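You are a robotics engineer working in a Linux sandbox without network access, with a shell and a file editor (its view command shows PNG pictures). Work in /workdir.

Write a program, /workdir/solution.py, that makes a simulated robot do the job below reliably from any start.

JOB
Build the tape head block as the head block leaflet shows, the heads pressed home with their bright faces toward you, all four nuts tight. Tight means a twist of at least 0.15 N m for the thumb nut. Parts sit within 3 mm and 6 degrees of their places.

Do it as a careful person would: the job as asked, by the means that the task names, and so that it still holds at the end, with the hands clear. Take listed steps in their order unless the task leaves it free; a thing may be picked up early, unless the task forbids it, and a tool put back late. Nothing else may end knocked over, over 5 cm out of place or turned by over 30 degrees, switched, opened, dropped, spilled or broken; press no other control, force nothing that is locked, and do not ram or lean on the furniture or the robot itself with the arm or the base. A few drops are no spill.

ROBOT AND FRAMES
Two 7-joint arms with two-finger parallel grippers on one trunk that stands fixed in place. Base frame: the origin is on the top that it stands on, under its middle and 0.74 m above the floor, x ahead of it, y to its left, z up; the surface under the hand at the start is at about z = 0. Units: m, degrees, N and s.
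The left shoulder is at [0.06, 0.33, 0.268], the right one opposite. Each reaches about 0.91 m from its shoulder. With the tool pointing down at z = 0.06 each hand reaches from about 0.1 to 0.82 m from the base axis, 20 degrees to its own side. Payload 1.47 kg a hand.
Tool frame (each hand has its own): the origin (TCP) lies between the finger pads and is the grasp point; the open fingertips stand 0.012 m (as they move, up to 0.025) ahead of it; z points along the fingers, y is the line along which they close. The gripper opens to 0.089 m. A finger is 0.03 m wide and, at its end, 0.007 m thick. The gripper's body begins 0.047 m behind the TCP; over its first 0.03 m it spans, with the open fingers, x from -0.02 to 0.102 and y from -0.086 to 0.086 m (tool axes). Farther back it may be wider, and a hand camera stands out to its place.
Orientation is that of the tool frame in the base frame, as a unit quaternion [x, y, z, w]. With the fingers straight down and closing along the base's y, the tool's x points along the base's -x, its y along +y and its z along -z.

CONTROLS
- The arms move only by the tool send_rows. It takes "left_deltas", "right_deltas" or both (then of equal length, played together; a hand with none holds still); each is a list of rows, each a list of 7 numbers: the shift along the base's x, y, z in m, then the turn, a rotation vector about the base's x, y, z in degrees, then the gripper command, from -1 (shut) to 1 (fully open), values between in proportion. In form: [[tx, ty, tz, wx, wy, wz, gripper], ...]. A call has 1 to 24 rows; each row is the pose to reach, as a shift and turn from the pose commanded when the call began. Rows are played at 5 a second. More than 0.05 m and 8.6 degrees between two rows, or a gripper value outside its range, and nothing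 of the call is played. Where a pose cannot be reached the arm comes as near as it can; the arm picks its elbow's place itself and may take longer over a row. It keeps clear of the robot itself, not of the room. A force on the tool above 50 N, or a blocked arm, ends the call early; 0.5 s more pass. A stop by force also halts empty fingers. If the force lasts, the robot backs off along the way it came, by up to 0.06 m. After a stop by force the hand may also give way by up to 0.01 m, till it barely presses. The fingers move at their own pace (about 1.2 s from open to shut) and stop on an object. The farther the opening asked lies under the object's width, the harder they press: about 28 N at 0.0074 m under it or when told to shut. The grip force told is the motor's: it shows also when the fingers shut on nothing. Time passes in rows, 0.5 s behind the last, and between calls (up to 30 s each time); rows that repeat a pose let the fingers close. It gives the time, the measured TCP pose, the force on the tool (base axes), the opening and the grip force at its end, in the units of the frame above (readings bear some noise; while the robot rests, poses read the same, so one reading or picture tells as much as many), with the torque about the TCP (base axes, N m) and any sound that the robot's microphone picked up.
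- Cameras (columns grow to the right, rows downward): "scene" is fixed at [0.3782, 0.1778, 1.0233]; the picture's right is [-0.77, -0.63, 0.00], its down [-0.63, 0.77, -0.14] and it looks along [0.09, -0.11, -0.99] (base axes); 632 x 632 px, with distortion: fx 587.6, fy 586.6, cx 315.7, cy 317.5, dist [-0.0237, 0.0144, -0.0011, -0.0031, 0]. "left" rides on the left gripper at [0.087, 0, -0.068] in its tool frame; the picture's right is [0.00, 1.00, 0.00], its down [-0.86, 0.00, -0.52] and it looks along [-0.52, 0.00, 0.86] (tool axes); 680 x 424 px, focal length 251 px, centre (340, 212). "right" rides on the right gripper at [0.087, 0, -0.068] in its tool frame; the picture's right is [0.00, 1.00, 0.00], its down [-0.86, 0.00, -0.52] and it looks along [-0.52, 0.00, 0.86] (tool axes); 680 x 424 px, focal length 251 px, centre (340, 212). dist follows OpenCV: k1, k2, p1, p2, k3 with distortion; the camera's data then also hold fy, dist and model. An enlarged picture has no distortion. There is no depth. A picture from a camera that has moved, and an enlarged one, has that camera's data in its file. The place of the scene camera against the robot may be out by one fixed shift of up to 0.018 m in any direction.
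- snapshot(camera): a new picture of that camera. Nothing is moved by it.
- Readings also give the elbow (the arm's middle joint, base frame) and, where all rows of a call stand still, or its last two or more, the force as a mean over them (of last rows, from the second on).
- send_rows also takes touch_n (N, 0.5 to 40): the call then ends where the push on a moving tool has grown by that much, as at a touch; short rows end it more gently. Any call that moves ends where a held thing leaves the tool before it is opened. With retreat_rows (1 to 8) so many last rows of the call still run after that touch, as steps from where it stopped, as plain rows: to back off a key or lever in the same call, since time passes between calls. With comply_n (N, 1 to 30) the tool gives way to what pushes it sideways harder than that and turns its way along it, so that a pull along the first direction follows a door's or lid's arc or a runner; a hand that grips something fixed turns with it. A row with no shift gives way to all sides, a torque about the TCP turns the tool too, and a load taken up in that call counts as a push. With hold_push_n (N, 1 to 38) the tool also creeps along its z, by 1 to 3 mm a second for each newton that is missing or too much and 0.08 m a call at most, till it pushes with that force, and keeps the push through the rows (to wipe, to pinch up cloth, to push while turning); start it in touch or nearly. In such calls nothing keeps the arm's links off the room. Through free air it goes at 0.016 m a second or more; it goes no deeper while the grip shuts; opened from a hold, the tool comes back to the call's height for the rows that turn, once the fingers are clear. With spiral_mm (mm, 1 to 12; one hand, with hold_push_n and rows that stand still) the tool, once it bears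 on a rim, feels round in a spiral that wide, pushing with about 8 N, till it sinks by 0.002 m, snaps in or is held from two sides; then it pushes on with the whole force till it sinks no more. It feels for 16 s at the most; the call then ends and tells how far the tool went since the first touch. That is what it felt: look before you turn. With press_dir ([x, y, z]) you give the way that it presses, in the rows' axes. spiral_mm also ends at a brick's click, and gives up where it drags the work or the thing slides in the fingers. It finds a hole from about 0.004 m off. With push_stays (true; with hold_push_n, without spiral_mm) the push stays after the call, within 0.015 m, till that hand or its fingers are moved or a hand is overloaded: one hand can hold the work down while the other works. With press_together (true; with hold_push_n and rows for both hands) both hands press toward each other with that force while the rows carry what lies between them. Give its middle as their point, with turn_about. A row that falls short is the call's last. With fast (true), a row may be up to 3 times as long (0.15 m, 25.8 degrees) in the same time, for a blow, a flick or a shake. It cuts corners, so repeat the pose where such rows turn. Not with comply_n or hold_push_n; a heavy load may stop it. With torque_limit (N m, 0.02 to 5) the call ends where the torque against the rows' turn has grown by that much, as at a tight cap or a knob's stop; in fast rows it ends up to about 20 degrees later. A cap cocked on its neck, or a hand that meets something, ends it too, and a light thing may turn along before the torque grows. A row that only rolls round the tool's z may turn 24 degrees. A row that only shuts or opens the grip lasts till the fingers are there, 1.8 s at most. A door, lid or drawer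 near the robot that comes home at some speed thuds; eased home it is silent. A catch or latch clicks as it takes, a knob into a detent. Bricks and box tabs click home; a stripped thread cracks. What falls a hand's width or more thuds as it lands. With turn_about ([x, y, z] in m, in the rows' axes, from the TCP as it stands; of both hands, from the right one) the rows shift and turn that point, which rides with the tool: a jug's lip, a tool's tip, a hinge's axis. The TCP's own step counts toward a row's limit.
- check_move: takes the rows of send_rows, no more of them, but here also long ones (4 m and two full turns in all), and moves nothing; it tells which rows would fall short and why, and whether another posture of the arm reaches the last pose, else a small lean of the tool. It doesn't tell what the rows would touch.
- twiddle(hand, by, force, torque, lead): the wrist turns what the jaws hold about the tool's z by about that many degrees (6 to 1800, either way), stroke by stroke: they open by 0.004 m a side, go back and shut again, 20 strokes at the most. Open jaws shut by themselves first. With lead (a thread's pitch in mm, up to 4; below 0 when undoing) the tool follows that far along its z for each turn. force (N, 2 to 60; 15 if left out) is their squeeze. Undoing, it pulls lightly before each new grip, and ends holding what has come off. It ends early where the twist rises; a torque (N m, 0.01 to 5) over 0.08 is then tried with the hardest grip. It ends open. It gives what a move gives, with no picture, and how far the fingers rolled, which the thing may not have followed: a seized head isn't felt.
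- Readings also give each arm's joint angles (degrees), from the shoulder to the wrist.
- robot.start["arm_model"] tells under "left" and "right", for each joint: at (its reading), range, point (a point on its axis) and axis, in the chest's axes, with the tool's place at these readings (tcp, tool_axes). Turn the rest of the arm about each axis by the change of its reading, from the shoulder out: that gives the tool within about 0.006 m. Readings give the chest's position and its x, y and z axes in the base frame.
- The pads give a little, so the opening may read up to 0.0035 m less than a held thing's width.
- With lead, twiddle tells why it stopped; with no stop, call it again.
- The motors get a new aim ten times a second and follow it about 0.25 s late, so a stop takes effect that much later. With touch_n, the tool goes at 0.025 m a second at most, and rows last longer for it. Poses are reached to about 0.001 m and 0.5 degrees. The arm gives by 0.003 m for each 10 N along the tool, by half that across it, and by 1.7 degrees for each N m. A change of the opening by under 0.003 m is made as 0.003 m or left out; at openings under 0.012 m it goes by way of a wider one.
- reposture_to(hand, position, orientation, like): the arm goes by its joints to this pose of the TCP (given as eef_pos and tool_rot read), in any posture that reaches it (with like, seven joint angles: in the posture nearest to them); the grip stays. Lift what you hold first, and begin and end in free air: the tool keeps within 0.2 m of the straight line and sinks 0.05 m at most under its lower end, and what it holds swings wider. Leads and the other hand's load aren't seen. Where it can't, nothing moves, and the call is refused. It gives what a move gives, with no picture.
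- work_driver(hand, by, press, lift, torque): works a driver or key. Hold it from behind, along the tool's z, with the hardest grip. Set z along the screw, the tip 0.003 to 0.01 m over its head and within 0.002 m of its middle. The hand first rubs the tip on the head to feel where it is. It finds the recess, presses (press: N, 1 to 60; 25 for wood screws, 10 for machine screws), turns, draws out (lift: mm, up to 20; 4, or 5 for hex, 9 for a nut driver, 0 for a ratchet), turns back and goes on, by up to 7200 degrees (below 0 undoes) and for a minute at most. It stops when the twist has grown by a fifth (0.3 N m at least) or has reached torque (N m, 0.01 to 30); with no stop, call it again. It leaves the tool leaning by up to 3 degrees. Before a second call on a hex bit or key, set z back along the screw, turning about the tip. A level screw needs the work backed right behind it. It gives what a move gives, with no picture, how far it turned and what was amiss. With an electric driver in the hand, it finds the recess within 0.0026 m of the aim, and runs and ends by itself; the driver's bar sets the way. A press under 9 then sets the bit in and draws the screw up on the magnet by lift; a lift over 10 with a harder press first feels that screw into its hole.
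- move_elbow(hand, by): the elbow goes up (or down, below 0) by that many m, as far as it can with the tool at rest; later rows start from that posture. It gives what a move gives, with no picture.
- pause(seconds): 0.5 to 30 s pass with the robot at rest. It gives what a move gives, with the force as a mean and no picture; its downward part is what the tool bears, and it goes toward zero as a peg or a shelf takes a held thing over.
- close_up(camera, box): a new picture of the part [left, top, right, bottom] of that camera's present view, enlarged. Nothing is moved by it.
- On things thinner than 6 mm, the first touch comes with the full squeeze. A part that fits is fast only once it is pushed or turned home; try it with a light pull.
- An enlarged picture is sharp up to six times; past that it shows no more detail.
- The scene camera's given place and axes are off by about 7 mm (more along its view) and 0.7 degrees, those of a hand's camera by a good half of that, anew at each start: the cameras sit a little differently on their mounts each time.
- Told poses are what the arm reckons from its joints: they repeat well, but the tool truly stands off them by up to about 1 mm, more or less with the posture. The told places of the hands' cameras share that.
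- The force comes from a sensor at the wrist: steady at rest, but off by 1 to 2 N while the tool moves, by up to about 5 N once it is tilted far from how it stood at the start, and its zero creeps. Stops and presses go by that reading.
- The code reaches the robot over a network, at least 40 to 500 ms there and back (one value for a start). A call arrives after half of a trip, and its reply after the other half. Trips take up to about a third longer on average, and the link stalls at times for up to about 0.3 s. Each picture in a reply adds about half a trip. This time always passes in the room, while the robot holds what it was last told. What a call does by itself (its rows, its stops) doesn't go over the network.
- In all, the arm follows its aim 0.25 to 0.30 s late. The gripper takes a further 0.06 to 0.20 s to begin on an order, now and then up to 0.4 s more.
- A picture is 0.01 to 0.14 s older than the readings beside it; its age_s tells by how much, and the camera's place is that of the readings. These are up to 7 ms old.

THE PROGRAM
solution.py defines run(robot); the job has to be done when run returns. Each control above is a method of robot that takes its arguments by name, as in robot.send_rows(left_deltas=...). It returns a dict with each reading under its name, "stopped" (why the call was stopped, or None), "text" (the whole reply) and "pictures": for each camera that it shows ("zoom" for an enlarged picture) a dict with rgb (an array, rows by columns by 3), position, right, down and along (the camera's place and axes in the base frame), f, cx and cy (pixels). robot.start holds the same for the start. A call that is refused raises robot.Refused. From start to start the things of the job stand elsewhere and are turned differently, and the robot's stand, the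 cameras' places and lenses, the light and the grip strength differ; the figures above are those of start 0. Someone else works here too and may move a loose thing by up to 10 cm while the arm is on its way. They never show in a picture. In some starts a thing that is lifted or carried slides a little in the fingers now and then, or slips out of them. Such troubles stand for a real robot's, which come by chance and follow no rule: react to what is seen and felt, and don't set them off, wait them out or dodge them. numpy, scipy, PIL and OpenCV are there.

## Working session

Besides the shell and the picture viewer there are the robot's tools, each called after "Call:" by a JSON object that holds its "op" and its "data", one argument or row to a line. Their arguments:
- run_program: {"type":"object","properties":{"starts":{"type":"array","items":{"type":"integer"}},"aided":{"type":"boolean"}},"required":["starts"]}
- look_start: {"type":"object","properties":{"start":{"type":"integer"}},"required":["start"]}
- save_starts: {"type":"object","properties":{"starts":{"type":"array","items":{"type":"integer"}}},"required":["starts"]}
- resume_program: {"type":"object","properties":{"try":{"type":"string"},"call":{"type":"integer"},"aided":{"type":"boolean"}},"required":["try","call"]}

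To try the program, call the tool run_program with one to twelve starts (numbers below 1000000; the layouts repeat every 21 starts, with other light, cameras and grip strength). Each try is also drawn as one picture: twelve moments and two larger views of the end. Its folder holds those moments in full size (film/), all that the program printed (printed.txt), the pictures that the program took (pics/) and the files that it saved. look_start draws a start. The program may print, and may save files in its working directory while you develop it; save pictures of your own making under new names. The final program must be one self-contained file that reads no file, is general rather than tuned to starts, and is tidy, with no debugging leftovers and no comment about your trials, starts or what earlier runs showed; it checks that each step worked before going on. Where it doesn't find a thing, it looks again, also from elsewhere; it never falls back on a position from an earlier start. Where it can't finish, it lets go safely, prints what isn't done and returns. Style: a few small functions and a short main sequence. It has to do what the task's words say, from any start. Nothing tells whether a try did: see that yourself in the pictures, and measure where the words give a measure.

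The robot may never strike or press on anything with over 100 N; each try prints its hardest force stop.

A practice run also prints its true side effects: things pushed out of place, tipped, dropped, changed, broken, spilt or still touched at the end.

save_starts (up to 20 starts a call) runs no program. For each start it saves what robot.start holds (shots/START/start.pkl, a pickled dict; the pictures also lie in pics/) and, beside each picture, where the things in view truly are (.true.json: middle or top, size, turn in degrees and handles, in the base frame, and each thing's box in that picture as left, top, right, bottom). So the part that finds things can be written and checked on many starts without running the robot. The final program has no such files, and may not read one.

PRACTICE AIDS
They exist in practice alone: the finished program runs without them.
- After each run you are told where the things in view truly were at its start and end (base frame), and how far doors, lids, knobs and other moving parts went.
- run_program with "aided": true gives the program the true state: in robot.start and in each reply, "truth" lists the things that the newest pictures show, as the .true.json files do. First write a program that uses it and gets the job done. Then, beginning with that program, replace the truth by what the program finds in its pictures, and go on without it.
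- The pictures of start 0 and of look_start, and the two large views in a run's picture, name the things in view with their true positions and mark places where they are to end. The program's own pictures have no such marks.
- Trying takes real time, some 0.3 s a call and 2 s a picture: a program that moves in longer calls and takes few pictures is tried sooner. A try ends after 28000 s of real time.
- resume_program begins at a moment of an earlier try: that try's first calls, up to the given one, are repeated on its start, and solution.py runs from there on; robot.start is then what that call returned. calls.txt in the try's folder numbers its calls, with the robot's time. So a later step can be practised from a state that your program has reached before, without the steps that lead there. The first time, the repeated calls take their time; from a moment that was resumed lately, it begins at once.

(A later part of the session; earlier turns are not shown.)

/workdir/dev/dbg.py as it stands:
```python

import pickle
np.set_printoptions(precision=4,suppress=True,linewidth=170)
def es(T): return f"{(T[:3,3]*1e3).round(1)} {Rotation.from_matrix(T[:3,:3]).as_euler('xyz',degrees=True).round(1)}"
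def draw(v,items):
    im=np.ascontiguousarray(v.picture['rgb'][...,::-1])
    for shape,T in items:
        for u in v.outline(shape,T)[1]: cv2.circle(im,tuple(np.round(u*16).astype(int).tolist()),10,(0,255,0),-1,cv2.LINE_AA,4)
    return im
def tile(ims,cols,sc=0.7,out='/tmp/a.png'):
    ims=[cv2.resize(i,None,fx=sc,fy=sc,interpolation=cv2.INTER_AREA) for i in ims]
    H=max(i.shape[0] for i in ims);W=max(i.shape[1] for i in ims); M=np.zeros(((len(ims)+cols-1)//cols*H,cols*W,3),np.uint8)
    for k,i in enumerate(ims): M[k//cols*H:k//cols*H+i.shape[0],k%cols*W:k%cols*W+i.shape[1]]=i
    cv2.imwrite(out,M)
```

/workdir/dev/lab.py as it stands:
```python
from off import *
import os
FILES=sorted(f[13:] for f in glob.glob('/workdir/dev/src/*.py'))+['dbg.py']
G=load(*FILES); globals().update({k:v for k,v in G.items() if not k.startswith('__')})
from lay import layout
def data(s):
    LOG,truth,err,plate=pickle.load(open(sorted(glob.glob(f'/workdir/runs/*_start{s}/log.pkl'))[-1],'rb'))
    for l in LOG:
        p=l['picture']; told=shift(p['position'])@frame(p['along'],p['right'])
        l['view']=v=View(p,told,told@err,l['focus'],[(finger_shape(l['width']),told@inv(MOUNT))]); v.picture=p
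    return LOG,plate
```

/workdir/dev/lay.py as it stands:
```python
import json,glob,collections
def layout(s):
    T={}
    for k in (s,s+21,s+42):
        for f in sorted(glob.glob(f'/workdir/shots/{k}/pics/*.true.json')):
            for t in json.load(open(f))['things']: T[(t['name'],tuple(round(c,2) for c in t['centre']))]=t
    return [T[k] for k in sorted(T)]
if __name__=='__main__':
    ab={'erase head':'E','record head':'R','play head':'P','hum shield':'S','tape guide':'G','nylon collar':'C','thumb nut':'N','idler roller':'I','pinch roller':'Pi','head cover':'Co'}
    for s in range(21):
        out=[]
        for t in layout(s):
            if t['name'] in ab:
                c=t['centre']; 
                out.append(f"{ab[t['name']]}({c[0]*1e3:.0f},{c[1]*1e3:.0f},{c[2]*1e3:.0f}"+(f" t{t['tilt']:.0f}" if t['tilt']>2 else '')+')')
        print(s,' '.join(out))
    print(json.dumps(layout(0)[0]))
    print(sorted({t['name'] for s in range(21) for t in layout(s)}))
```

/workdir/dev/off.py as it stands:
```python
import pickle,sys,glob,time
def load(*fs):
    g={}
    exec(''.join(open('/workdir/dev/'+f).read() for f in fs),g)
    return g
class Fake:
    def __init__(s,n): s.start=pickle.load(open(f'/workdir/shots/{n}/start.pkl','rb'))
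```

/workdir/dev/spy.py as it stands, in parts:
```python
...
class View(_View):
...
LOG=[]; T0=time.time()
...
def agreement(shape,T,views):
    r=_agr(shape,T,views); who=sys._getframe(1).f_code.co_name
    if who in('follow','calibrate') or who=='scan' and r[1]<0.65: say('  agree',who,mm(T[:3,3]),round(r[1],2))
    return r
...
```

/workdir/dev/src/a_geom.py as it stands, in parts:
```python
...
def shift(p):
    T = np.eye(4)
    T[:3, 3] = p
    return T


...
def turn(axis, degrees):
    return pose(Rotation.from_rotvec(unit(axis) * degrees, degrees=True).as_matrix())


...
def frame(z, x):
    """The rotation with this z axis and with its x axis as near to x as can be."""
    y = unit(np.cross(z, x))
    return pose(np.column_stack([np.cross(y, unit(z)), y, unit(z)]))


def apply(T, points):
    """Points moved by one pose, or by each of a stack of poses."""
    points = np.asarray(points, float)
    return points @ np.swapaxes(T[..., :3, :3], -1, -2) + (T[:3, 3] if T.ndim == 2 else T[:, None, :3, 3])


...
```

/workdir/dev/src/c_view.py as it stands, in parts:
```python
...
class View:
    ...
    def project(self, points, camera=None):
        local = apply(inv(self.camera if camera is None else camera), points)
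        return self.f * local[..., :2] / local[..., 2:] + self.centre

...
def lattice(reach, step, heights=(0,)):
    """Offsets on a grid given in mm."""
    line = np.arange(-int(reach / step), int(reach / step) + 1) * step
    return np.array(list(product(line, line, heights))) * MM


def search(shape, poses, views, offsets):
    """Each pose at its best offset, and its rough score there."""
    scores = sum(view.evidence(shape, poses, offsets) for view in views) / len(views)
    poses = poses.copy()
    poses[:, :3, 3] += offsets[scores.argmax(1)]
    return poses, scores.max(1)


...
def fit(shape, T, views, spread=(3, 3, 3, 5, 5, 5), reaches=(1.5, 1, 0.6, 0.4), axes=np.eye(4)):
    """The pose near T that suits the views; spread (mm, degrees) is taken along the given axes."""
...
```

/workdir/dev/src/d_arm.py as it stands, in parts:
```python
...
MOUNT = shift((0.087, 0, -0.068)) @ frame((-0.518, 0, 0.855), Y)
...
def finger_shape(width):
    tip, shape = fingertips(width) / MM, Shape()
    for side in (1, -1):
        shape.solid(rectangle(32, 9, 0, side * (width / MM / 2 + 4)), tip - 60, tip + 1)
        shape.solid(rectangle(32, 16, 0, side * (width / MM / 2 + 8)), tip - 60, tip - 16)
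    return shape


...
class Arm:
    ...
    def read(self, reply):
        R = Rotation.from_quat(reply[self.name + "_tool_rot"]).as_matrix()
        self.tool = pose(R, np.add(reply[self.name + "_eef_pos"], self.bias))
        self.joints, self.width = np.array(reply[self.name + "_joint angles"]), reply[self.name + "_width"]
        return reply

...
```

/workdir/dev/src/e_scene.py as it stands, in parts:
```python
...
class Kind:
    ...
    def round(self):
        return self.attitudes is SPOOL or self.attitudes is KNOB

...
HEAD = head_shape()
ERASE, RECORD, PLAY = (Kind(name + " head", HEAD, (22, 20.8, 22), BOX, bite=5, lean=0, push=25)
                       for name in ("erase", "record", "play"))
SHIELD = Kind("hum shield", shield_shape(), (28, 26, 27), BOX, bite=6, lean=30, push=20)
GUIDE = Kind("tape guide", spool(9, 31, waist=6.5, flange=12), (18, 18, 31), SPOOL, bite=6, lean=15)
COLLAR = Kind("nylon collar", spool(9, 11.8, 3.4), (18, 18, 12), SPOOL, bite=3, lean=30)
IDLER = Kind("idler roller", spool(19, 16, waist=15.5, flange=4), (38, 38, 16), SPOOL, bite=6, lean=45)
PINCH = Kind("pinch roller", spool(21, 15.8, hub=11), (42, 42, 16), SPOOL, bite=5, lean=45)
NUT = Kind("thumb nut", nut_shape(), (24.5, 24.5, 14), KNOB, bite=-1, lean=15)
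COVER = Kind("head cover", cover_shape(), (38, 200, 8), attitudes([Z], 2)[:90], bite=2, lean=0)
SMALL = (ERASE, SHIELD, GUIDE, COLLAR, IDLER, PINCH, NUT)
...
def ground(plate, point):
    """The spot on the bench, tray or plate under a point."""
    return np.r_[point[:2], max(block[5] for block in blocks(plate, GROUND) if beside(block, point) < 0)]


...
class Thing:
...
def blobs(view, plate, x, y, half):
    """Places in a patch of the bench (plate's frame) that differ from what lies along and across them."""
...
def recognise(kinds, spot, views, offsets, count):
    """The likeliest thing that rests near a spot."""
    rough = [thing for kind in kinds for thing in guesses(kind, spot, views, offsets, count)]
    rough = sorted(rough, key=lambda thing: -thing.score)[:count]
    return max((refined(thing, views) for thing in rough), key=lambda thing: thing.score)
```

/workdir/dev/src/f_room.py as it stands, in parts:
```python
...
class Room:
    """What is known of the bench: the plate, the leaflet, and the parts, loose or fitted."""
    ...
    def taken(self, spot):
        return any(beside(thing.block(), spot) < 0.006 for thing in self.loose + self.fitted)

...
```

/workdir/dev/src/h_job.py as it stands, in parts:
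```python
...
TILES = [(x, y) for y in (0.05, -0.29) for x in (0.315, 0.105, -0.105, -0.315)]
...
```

```bash
cd /workdir/dev; cat >> lab.py <<'EOF'
import json
KN={k.name:k for k in (ERASE,RECORD,PLAY,SHIELD,GUIDE,COLLAR,IDLER,PINCH,NUT,COVER)}
def rundir(s): return sorted(glob.glob(f'/workdir/runs/*_start{s}'))[-1] if isinstance(s,int) else s
def logs(s):
    d=rundir(s); LOG=pickle.load(open(d+'/log.pkl','rb'))
    fs=sorted(glob.glob(d+'/pics/*_zoom.png'),key=lambda f:int(os.path.basename(f).split('_')[0]))
    for l,f in zip(LOG,fs): l['file']=f
    return LOG
def vw(l,blockers=True,but=None):
    p=json.load(open(l['file'][:-3]+'json')); p['rgb']=np.ascontiguousarray(cv2.imread(l['file'])[...,::-1])
    v=View(p,l['told'],l['camera'],l['focus'],[(finger_shape(l['width']),l['told']@inv(MOUNT))]); v.picture=p
    if blockers: v.blockers+=[(KN[n].shape,T) for n,T in l['loose']+l['fitted'] if 0.006<norm(T[:3,3]-l['focus'])<0.13]
    return v
def between(LOG,a,b): return [l for l in LOG if a<l['n']<=b]
EOF
cat > k16.py <<'EOF'
from lab import *
L=logs(147); print(len(L), json.load(open(L[0]['file'][:-3]+'json')))
ims=[]
for a,b in ((60,70),(70,79),(103,110)):
    ls=between(L,a,b); vs=[vw(l) for l in ls]; print([l['n'] for l in ls])
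    sp=ground(ls[0]['plate'],ls[0]['focus'])
    t=recognise(SMALL,sp,vs,lattice(14,1.5,range(-10,13,2)),16); print(t.kind.name,es(t.pose),t.score,t.share)
    ims+=[draw(v,[(t.kind.shape,t.pose)]) for v in vs]
tile(ims,3,0.8)
EOF
OMP_NUM_THREADS=1 python k16.py
```

```text
329 {'position': [0.4688, 0.0873, 0.5249], 'right': [-1.0, 0.0027, -0.0004], 'down': [0.0028, 0.9976, -0.0687], 'along': [0.0002, -0.0687, -0.9977], 'f': 251.4, 'cx': 340.0, 'cy': 212.0, 'age_s': 0.042}
[63, 67, 70]
record head [739.5   2.9  19.3] [90.   0.  24.2] 20.769181209820534 0.5186628106274239
[73, 76, 79]
erase head [ 731.9 -148.3   18.2] [ 0.   0.  -9.4] 17.38094832774258 0.5124010840294314
[106, 108, 110]
play head [830.5 -24.2  20.1] [90.  -0.  75.8] 27.88873776292169 0.5523668265922457
```

View /tmp/a.png

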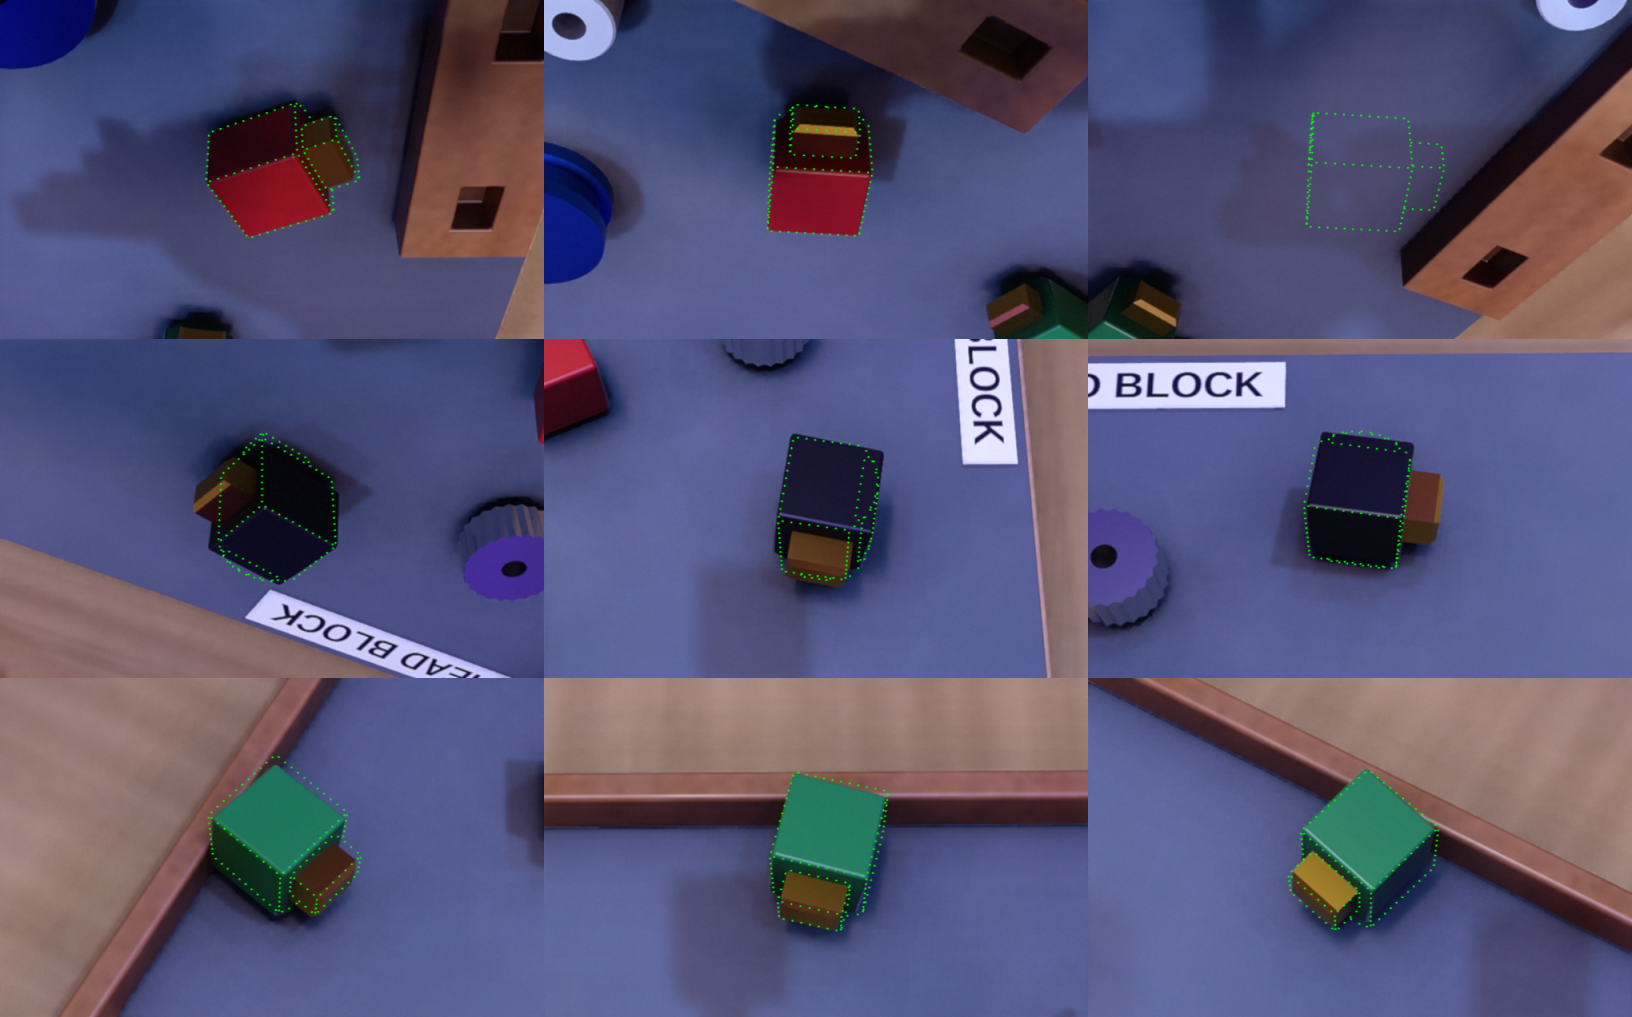

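```bash
cd /workdir/dev; cat > k17.py <<'EOF'
from lab import *
for s in (147,150):
  L=logs(s); tr=open(rundir(s)+'/trace.txt').read().split('\n')
  ns=[int(l[1:].split()[0]) for l in tr if '  see ' in l][:17]
  for n in ns:
    ls=[l for l in L if l['n']<=n][-3:]; vs=[vw(l) for l in ls]
    sp=ground(ls[0]['plate'],ls[0]['focus'])
    t=recognise(SMALL,sp,vs,lattice(14,1.5,range(-10,13,2)),16)
    if t.score<10: continue
    tt=min(ls[-1]['truth'],key=lambda x:norm(np.subtract(x['centre'],t.at)))
    mid=apply(t.pose,[0,0,-0.004]) if t.kind.shape is HEAD else t.at
    out=[]
    for v,l in zip(vs,ls):
        ax=frame(t.at-v.eye,v.camera[:3,0])
        T=fit(t.kind.shape,t.pose,[v],(3,3,0.01,0.01,0.01,0.01),(3,2,1,0.5),ax)
        out.append(f"{((T-t.pose)[:3,3]*1e3).round(1)} {agreement(t.kind.shape,T,[v])[1]:.2f} age {v.picture['age_s']}")
    print(n,t.kind.name,round(t.score),round(t.share,2),((mid-tt['centre'])*1e3).round(1),*out)
EOF
OMP_NUM_THREADS=1 python k17.py
```

```text
60 pinch roller 74 0.68 [-0.9 -1.1 -1.5] [-0.2  0.   0.2] 0.59 age 0.027 [0.1 0.  0.1] 0.69 age 0.042 [-0. -0.  0.] 0.68 age 0.044
70 record head 21 0.52 [ 61.9 -10.5   3.3] [ 0.1 -0.   0.1] 0.76 age 0.031 [-0.1 -0.4  0.3] 0.71 age 0.054 [-0.2  1.3  0.5] 0.11 age 0.032
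79 erase head 17 0.51 [ 2.9 -3.3 -5.8] [0.1 0.1 0. ] 0.47 age 0.048 [0.6 0.4 0.4] 0.47 age 0.036 [-0.5  0.1 -0.1] 0.67 age 0.034
87 idler roller 127 0.9 [-0.8 -1.  -1. ] [ 0.2 -0.1  0.1] 0.88 age 0.051 [-0.  0. -0.] 0.90 age 0.045 [-0.  0. -0.] 0.91 age 0.023
95 tape guide 80 0.91 [-1.  -1.1 -1.5] [-0.1  0.  -0.1] 0.94 age 0.056 [0.1 0.1 0.1] 0.90 age 0.028 [-0.  -0.1 -0. ] 0.89 age 0.05
103 hum shield 89 0.8 [-0.5 -0.8 -1.5] [ 0.2 -0.   0. ] 0.84 age 0.054 [-0.1 -0.1 -0.1] 0.78 age 0.045 [-0.1  0.1  0.1] 0.77 age 0.036
110 play head 28 0.55 [-1.3 -2.2  0.1] [-0.2  1.3 -0.8] 0.60 age 0.043 [-0.2  0.  -0.1] 0.59 age 0.056 [ 0.3 -0.1  0.1] 0.62 age 0.048
118 tape guide 88 0.92 [-0.9 -0.7 -1.5] [ 0.   0.  -0.1] 0.92 age 0.027 [-0.   0.1 -0. ] 0.92 age 0.035 [-0.  -0.1  0.1] 0.91 age 0.05
126 thumb nut 44 0.78 [-1.  -1.8 -1.6] [ 0.3 -0.1  0.2] 0.72 age 0.047 [-0.1  0.  -0.1] 0.82 age 0.04 [-0.2 -0.1  0. ] 0.80 age 0.027
134 thumb nut 50 0.82 [-0.9 -0.7 -0.9] [-0.  -0.1  0. ] 0.84 age 0.051 [ 0.  -0.1  0. ] 0.82 age 0.049 [ 0.2  0.1 -0.1] 0.78 age 0.027
141 thumb nut 55 0.86 [-1.1 -0.9 -1.1] [ 0.3 -0.2 -0. ] 0.87 age 0.037 [-0.1 -0.  -0.1] 0.87 age 0.053 [-0.1  0.1  0.1] 0.82 age 0.04
150 thumb nut 58 0.88 [-1.1 -0.9 -1.1] [-0.  -0.1  0.1] 0.87 age 0.039 [-0.  0. -0.] 0.86 age 0.045 [ 0.2  0.  -0. ] 0.90 age 0.054
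157 nylon collar 42 0.82 [-0.9 -1.  -1.3] [ 0.1 -0.   0. ] 0.83 age 0.035 [-0.   0.1  0.1] 0.80 age 0.026 [-0.1 -0.1 -0.1] 0.80 age 0.049
166 nylon collar 44 0.84 [-0.8 -0.8 -1.4] [-0.1 -0.   0.1] 0.82 age 0.049 [-0.1  0.1 -0.1] 0.83 age 0.054 [ 0.1 -0.1  0.1] 0.86 age 0.052
60 pinch roller 79 0.7 [-1.2 -1.3 -0.6] [-0.4  0.5  0.4] 0.66 age 0.051 [0.3 0.4 0.5] 0.64 age 0.026 [-0.  -0.2  0.1] 0.70 age 0.035
68 idler roller 123 0.94 [-0.3 -1.  -0.2] [ 0.1  0.1 -0. ] 0.95 age 0.052 [-0.5 -0.  -0.4] 0.92 age 0.022 [-0.  -0.1  0. ] 0.94 age 0.027
76 tape guide 82 0.93 [-1.3 -1.1  0.1] [-0. -0.  0.] 0.93 age 0.023 [ 0.   0.1 -0. ] 0.93 age 0.03 [ 0.4 -0.3 -0.1] 0.91 age 0.048
82 record head 63 0.75 [-0.4 -0.8 -1.6] [0.1 0.  0. ] 0.79 age 0.029 [-0.1 -0.1 -0.1] 0.82 age 0.046 [-0.9  0.3 -0.5] 0.78 age 0.029
89 play head 38 0.62 [ 3.1 -4.3 -0.1] [-0.1 -0.1  0. ] 0.66 age 0.035 [-0.5  0.1 -0.3] 0.68 age 0.021 [ 0.9  0.4 -0.3] 0.67 age 0.04
98 tape guide 88 0.92 [-1.4 -1.2  0. ] [ 0. -0. -0.] 0.93 age 0.049 [-0.   0.1 -0. ] 0.90 age 0.051 [ 0.1 -0.2  0.2] 0.93 age 0.052
105 hum shield 72 0.76 [-0.6 -1.2 -0.4] [-0.  0.  0.] 0.71 age 0.027 [ 0.1 -0.2 -0.2] 0.74 age 0.032 [-0.1 -0.   0.1] 0.81 age 0.021
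113 thumb nut 53 0.85 [-1.4 -1.   0. ] [-0.1  0.   0.1] 0.85 age 0.034 [-0.  -0.1 -0. ] 0.87 age 0.047 [ 0.3  0.  -0. ] 0.80 age 0.038
121 erase head 60 0.75 [-1.3 -1.  -0.5] [-0.2  0.1  0.1] 0.71 age 0.022 [0.2 0.  0.2] 0.71 age 0.021 [-0.  -0.2  0.2] 0.79 age 0.035
128 thumb nut 47 0.79 [-1.6 -1.8 -0.3] [ 0. -0.  0.] 0.81 age 0.022 [-0.1  0.  -0. ] 0.86 age 0.036 [ 0.1 -0.   0.1] 0.70 age 0.049
139 thumb nut 49 0.81 [-2.  -1.5 -0.5] [-0.1 -0.   0. ] 0.84 age 0.021 [0.  0.1 0. ] 0.77 age 0.034 [ 0.1 -0.  -0. ] 0.81 age 0.039
146 thumb nut 57 0.87 [-1.4 -1.1  0.2] [-0.6  0.1 -0.2] 0.86 age 0.035 [-0.1 -0.2  0. ] 0.88 age 0.047 [ 0.3 -0.1  0.1] 0.85 age 0.02
154 nylon collar 48 0.87 [-1.2 -1.   0.4] [-0.  0. -0.] 0.85 age 0.034 [ 0.1 -0.   0.1] 0.88 age 0.034 [-0.5 -0.1 -0.3] 0.88 age 0.028
162 nylon collar 46 0.86 [-1.2 -1.  -0.1] [-0.1  0.1  0.1] 0.85 age 0.049 [ 0.  -0.1  0. ] 0.84 age 0.038 [ 0.  0. -0.] 0.86 age 0.049
183 erase head 68 0.8 [-1.2 -0.7  0.7] [ 0.1 -0.  -0. ] 0.82 age 0.044 [-0.1  0.1  0. ] 0.82 age 0.043 [-0.1 -0.  -0.1] 0.79 age 0.05
202 record head 41 0.63 [-1.2  0.1  0.8] [ 0.3  0.1 -0.1] 0.54 age 0.04 [-0.3 -0.2  0. ] 0.74 age 0.038 [-0.  0. -0.] 0.63 age 0.052
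```

```bash
cd /workdir/dev; cat > k18.py <<'EOF'
from lab import *
for s in (147,150):
  L=logs(s)
  print(L[30]['truth'][0])
  for name in ('erase head','record head','play head'):
    out=[]
    for l in L[:75]:
        for t in l['truth']:
            if t['name']==name: out.append((l['n'],t['centre'],t['tilt'],t['yaw']))
    print(name); 
    last=None
    for o in out:
        if o[1:]!=last: print('  ',o)
        last=o[1:]
EOF
OMP_NUM_THREADS=1 python k18.py | cut -c1-400 | head -90
```

```text
{'name': 'hum shield', 'centre': [0.188, -0.063, 0.024], 'size': [0.028, 0.026, 0.027], 'yaw': 155.0, 'tilt': 0, 'foot_top_z': [0.01, 0.037]}
erase head
   (4, [0.729, -0.144, 0.021], 90, 81.0)
   (70, [0.729, -0.145, 0.02], 90, 81.0)
record head
   (4, [0.739, 0.007, 0.021], 90, 24.0)
   (70, [0.77, -0.073, 0.02], 90, 25.0)
play head
   (4, [0.828, -0.02, 0.021], 90, 78.0)
   (70, [0.828, -0.021, 0.02], 90, 78.0)
{'name': 'hum shield', 'centre': [0.115, -0.066, 0.024], 'size': [0.028, 0.026, 0.027], 'yaw': -145.0, 'tilt': 0, 'foot_top_z': [0.01, 0.037]}
erase head
   (4, [0.645, 0.056, 0.029], 0, 180.0)
   (168, [0.644, 0.056, 0.029], 0, -180.0)
   (171, [0.509, -0.029, 0.065], 1, -180.0)
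   (178, [0.509, -0.031, 0.037], 0, -180.0)
record head
   (4, [0.817, -0.036, 0.021], 90, 87.0)
   (168, [0.816, -0.037, 0.02], 90, 87.0)
   (197, [0.565, 0.166, 0.01], 90, -74.0)
play head
   (4, [0.771, -0.044, 0.021], 90, 5.0)
   (168, [0.77, -0.044, 0.02], 90, 5.0)
```

```bash
cd /workdir/dev; cat > k19.py <<'EOF'
from lab import *
ims=[]
for s,ns in ((147,(79,110,388,404)),(150,(82,89,288,202))):
  L=logs(s)
  for n in ns:
    ls=[l for l in L if l['n']<=n][-3:]; vs=[vw(l) for l in ls]
    sp=ground(ls[0]['plate'],ls[0]['focus'])
    tt=min(ls[-1]['truth'],key=lambda x:norm(np.subtract(x['centre'],ls[0]['focus'])))
    T0=shift(np.array(tt['centre'])-0.001)@turn(Z,tt['yaw'])@turn(X,90)@shift((0,0,0.004))
    out=[]
    for v in vs:
        best=None
        for a in range(-30,31,3):
            P=T0@shift((0,4.7e-3,0))@shift((-np.radians(a)*0.015,0,0))@turn(Z,a)@shift((0,-4.7e-3,0))
            P,sc=search(HEAD,P[None],[v],lattice(3,0.5))
            T=fit(HEAD,P[0],[v],(2,2,0.3,0.1,0.1,1))
            g=agreement(HEAD,T,[v])
            if best is None or g[0]>best[0][0]: best=(g,a,T)
        g,a,T=best; out.append(f"roll {a} {g[0]:.0f} {g[1]:.2f} {(T[:3,3]*1e3).round(1)};")
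        if n in (79,89,288): ims.append(draw(v,[(HEAD,T)]))
    print(s,n,tt['name'],tt['yaw'],*out)
tile(ims,3,0.8)
EOF
OMP_NUM_THREADS=1 python k19.py | cut -c1-400 | head -90
```

```text
147 79 erase head 81.0 roll 6 32 0.57 [ 731.7 -146.7   19. ]; roll 9 57 0.73 [ 732.7 -146.9   18.9]; roll 6 63 0.79 [ 731.7 -146.8   18.9];
147 110 play head 78.0 roll 6 69 0.77 [830.1 -23.1  18.8]; roll 3 55 0.72 [831.1 -23.7  18.8]; roll 3 52 0.68 [831.4 -23.1  19. ];
147 388 erase head 81.0 roll 9 36 0.59 [ 732.4 -146.6   19. ]; roll 6 71 0.81 [ 732.5 -146.4   18.9]; roll 6 62 0.77 [ 731.4 -146.5   18.8];
147 404 record head 25.0 roll 6 66 0.79 [770.8 -77.9  18.8]; roll 6 72 0.79 [771.4 -77.2  18.7]; roll 3 80 0.89 [771.5 -77.9  18.9];
150 82 record head 87.0 roll 0 71 0.79 [820.4 -36.6  19.8]; roll 0 64 0.79 [819.9 -37.   19.9]; roll 0 68 0.76 [818.9 -37.   19.9];
150 89 play head 5.0 roll 0 79 0.81 [770.4 -49.8  19.8]; roll 0 66 0.77 [769.6 -48.4  19.7]; roll 3 60 0.74 [771.4 -49.   19.9];
150 288 play head 5.0 roll 6 74 0.80 [768.6 -49.9  18.7]; roll 6 66 0.77 [767.8 -49.   18.9]; roll 6 70 0.83 [769.3 -48.9  18.9];
150 202 record head -74.0 roll 6 70 0.80 [559.7 165.9   9.1]; roll 6 86 0.89 [560.7 163.2   9.1]; roll 6 76 0.82 [558.4 163.7   9.3];
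```

View /tmp/a.png

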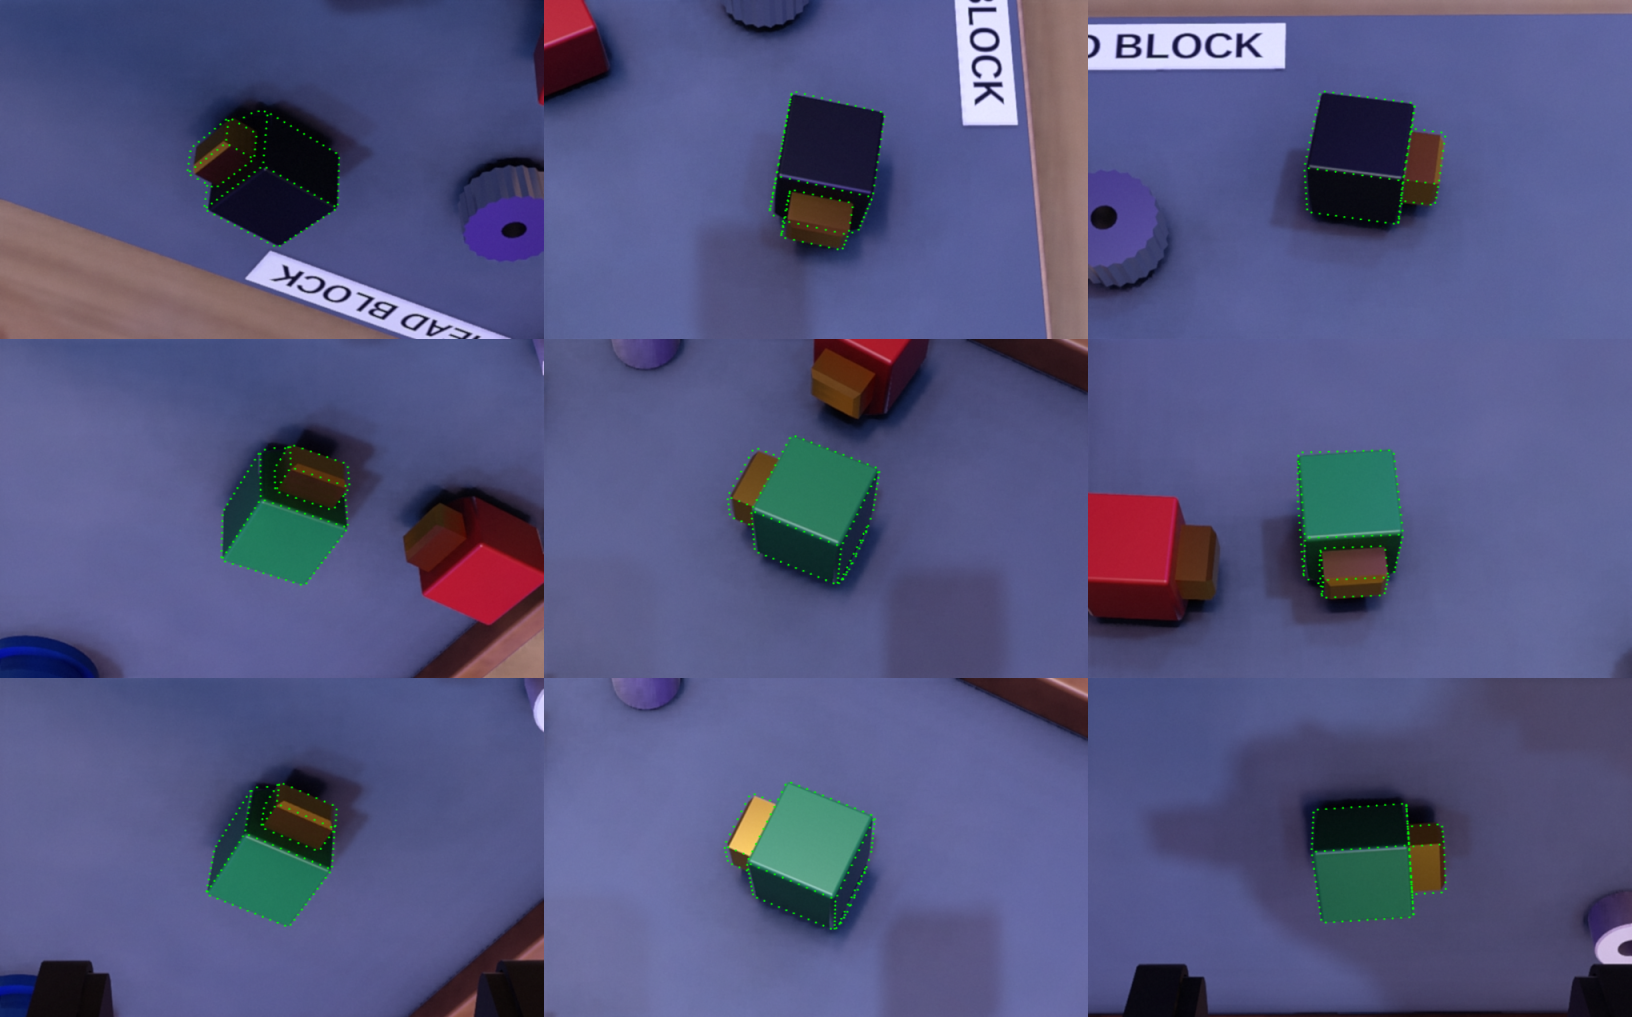

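```bash
cd /workdir/dev; cat > k20.py <<'EOF'
from lab import *
L=logs(150); ims=[]
for l in L:
    if l['n'] in (164,168,171,172,186,205) or 212<l['n']<=221:
        v=vw(l); it=[(KN[l['load'][0]].shape,l['told']@inv(MOUNT)@l['load'][1])] if l['load'] else []
        im=draw(v,it); cv2.putText(im,f"{l['n']} {l['by']}",(10,30),0,1,(0,255,255),2); ims.append(im)
tile(ims,3,0.8)
EOF
OMP_NUM_THREADS=1 python k20.py; ls ../runs/016_start150/film | head -20
```

```text
00_0s.png
01_60s.png
02_165s.png
03_270s.png
04_430s.png
05_668s.png
06_1022s.png
07_1264s.png
08_1563s.png
09_1932s.png
10_2532s.png
11_3080s.png
```

View /tmp/a.png

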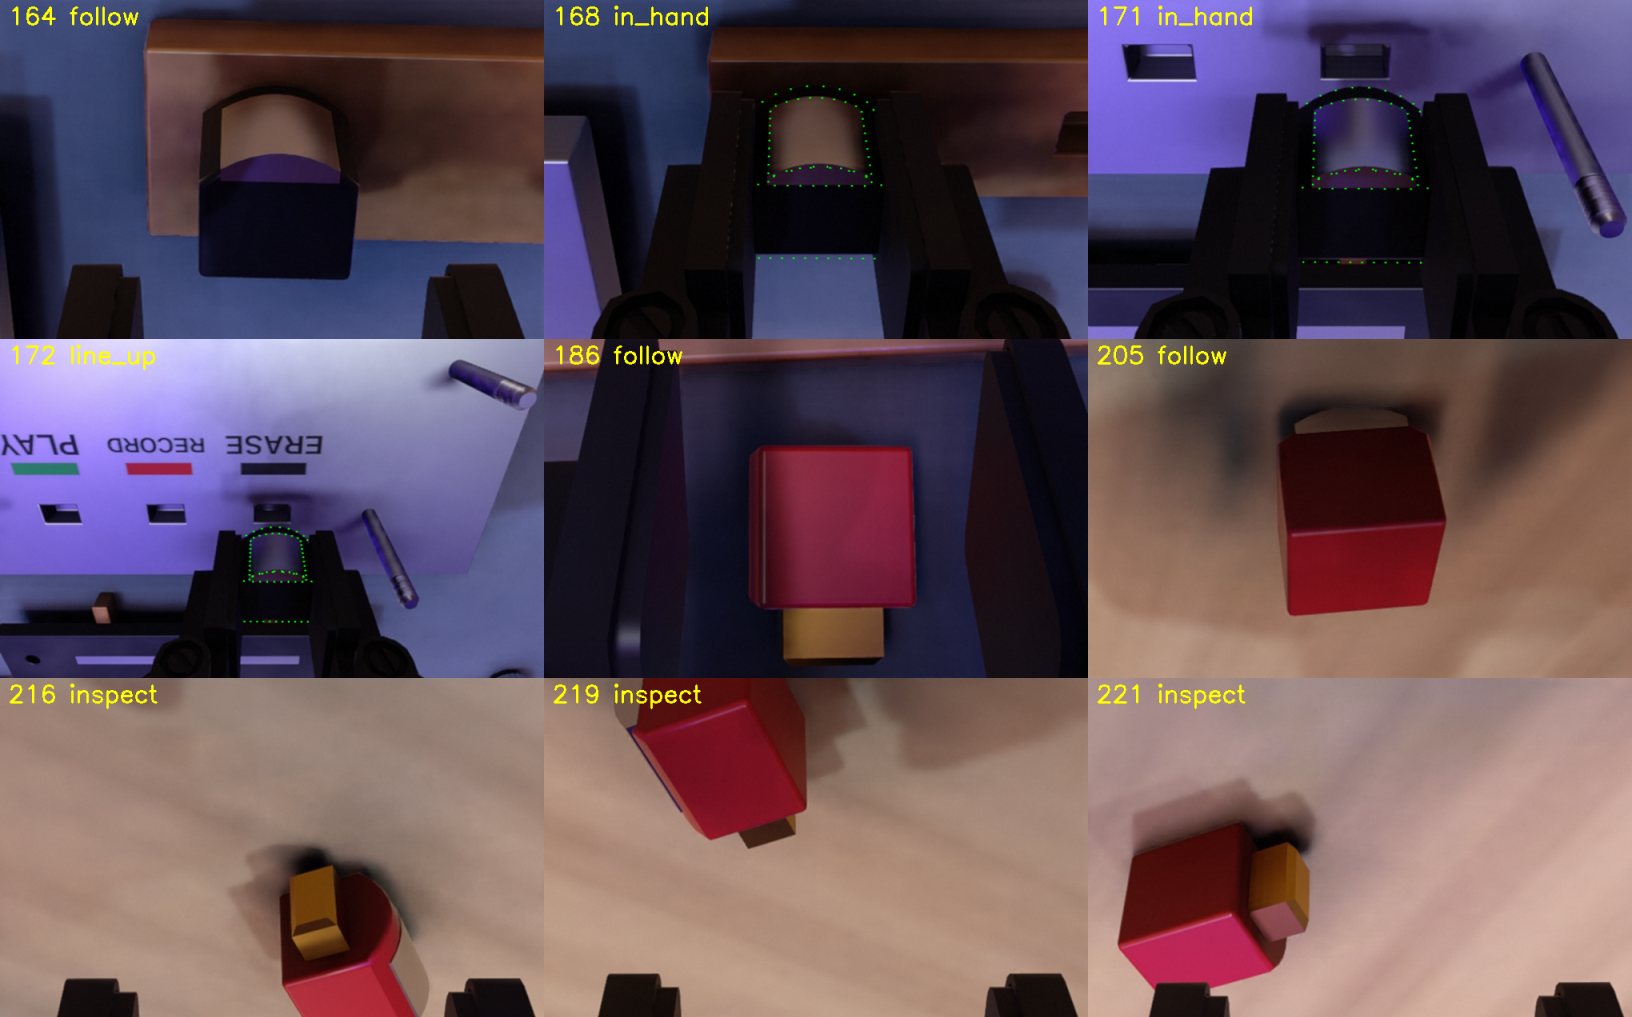

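```bash
cd /workdir/dev; cat > k21.py <<'EOF'
from lab import *
L=logs(150); ims=[]
ls=[l for l in L if l['by']=='scan' and 221<l['n']<330]
for l,(x,y) in zip(ls,TILES):
    v=vw(l,False); room=Room(); room.plate=l['plate']; room.loose=[Thing(KN[n],T) for n,T in l['loose']]
    hs=[recognise(SMALL,spot,[v],lattice(18,1.2),4) for spot in blobs(v,room.plate,x,y,np.array([0.105,0.18])) if not room.taken(spot)]
    im=draw(v,[(h.kind.shape,h.pose) for h in hs if h.score>8])
    for h in hs: cv2.putText(im,f"{h.score:.0f}/{h.share:.2f}",tuple(v.project(h.at).astype(int).tolist()),0,0.5,(0,255,255),1)
    print(l['n'],es(l['told']),l['joints'].round())
    ims.append(im)
tile(ims,3,0.9)
EOF
OMP_NUM_THREADS=1 python k21.py
```

```text
225 [346.9 -57.7 335.1] [148.8   0.  -89.7] [-46.  19. 117. 118. -18.  72.  78.]
227 [555.7 -57.9 334. ] [148.7   0.2 -90.2] [ -4.  30.  64.  87. -27.  80.  61.]
230 [ 397.  -155.4  335.1] [149.2  -0.1 120. ] [  3.  51.  80.  72. -50.  94. -78.]
233 [690.7 -54.1 380.8] [-166.4    0.   -90.1] [  0.  39.  53.  85. -78.  54.  79.]
306 [317.7 381.4 333.9] [148.6  -0.  -60.2] [-51. -74.  26. 153.  25.  99. -10.]
308 [527.8 381.4 334.4] [148.6  -0.1 -60.2] [-73. -36.  58. 125.  31.  78.   2.]
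310 [395.6 382.1 335.1] [149.3   0.   60.1] [-96. -59.  64. 119.  51.  95. 106.]
312 [605.7 383.3 335. ] [148.8  -0.   60.2] [-142.  -58.   95.   64.   59.   99.  123.]
```

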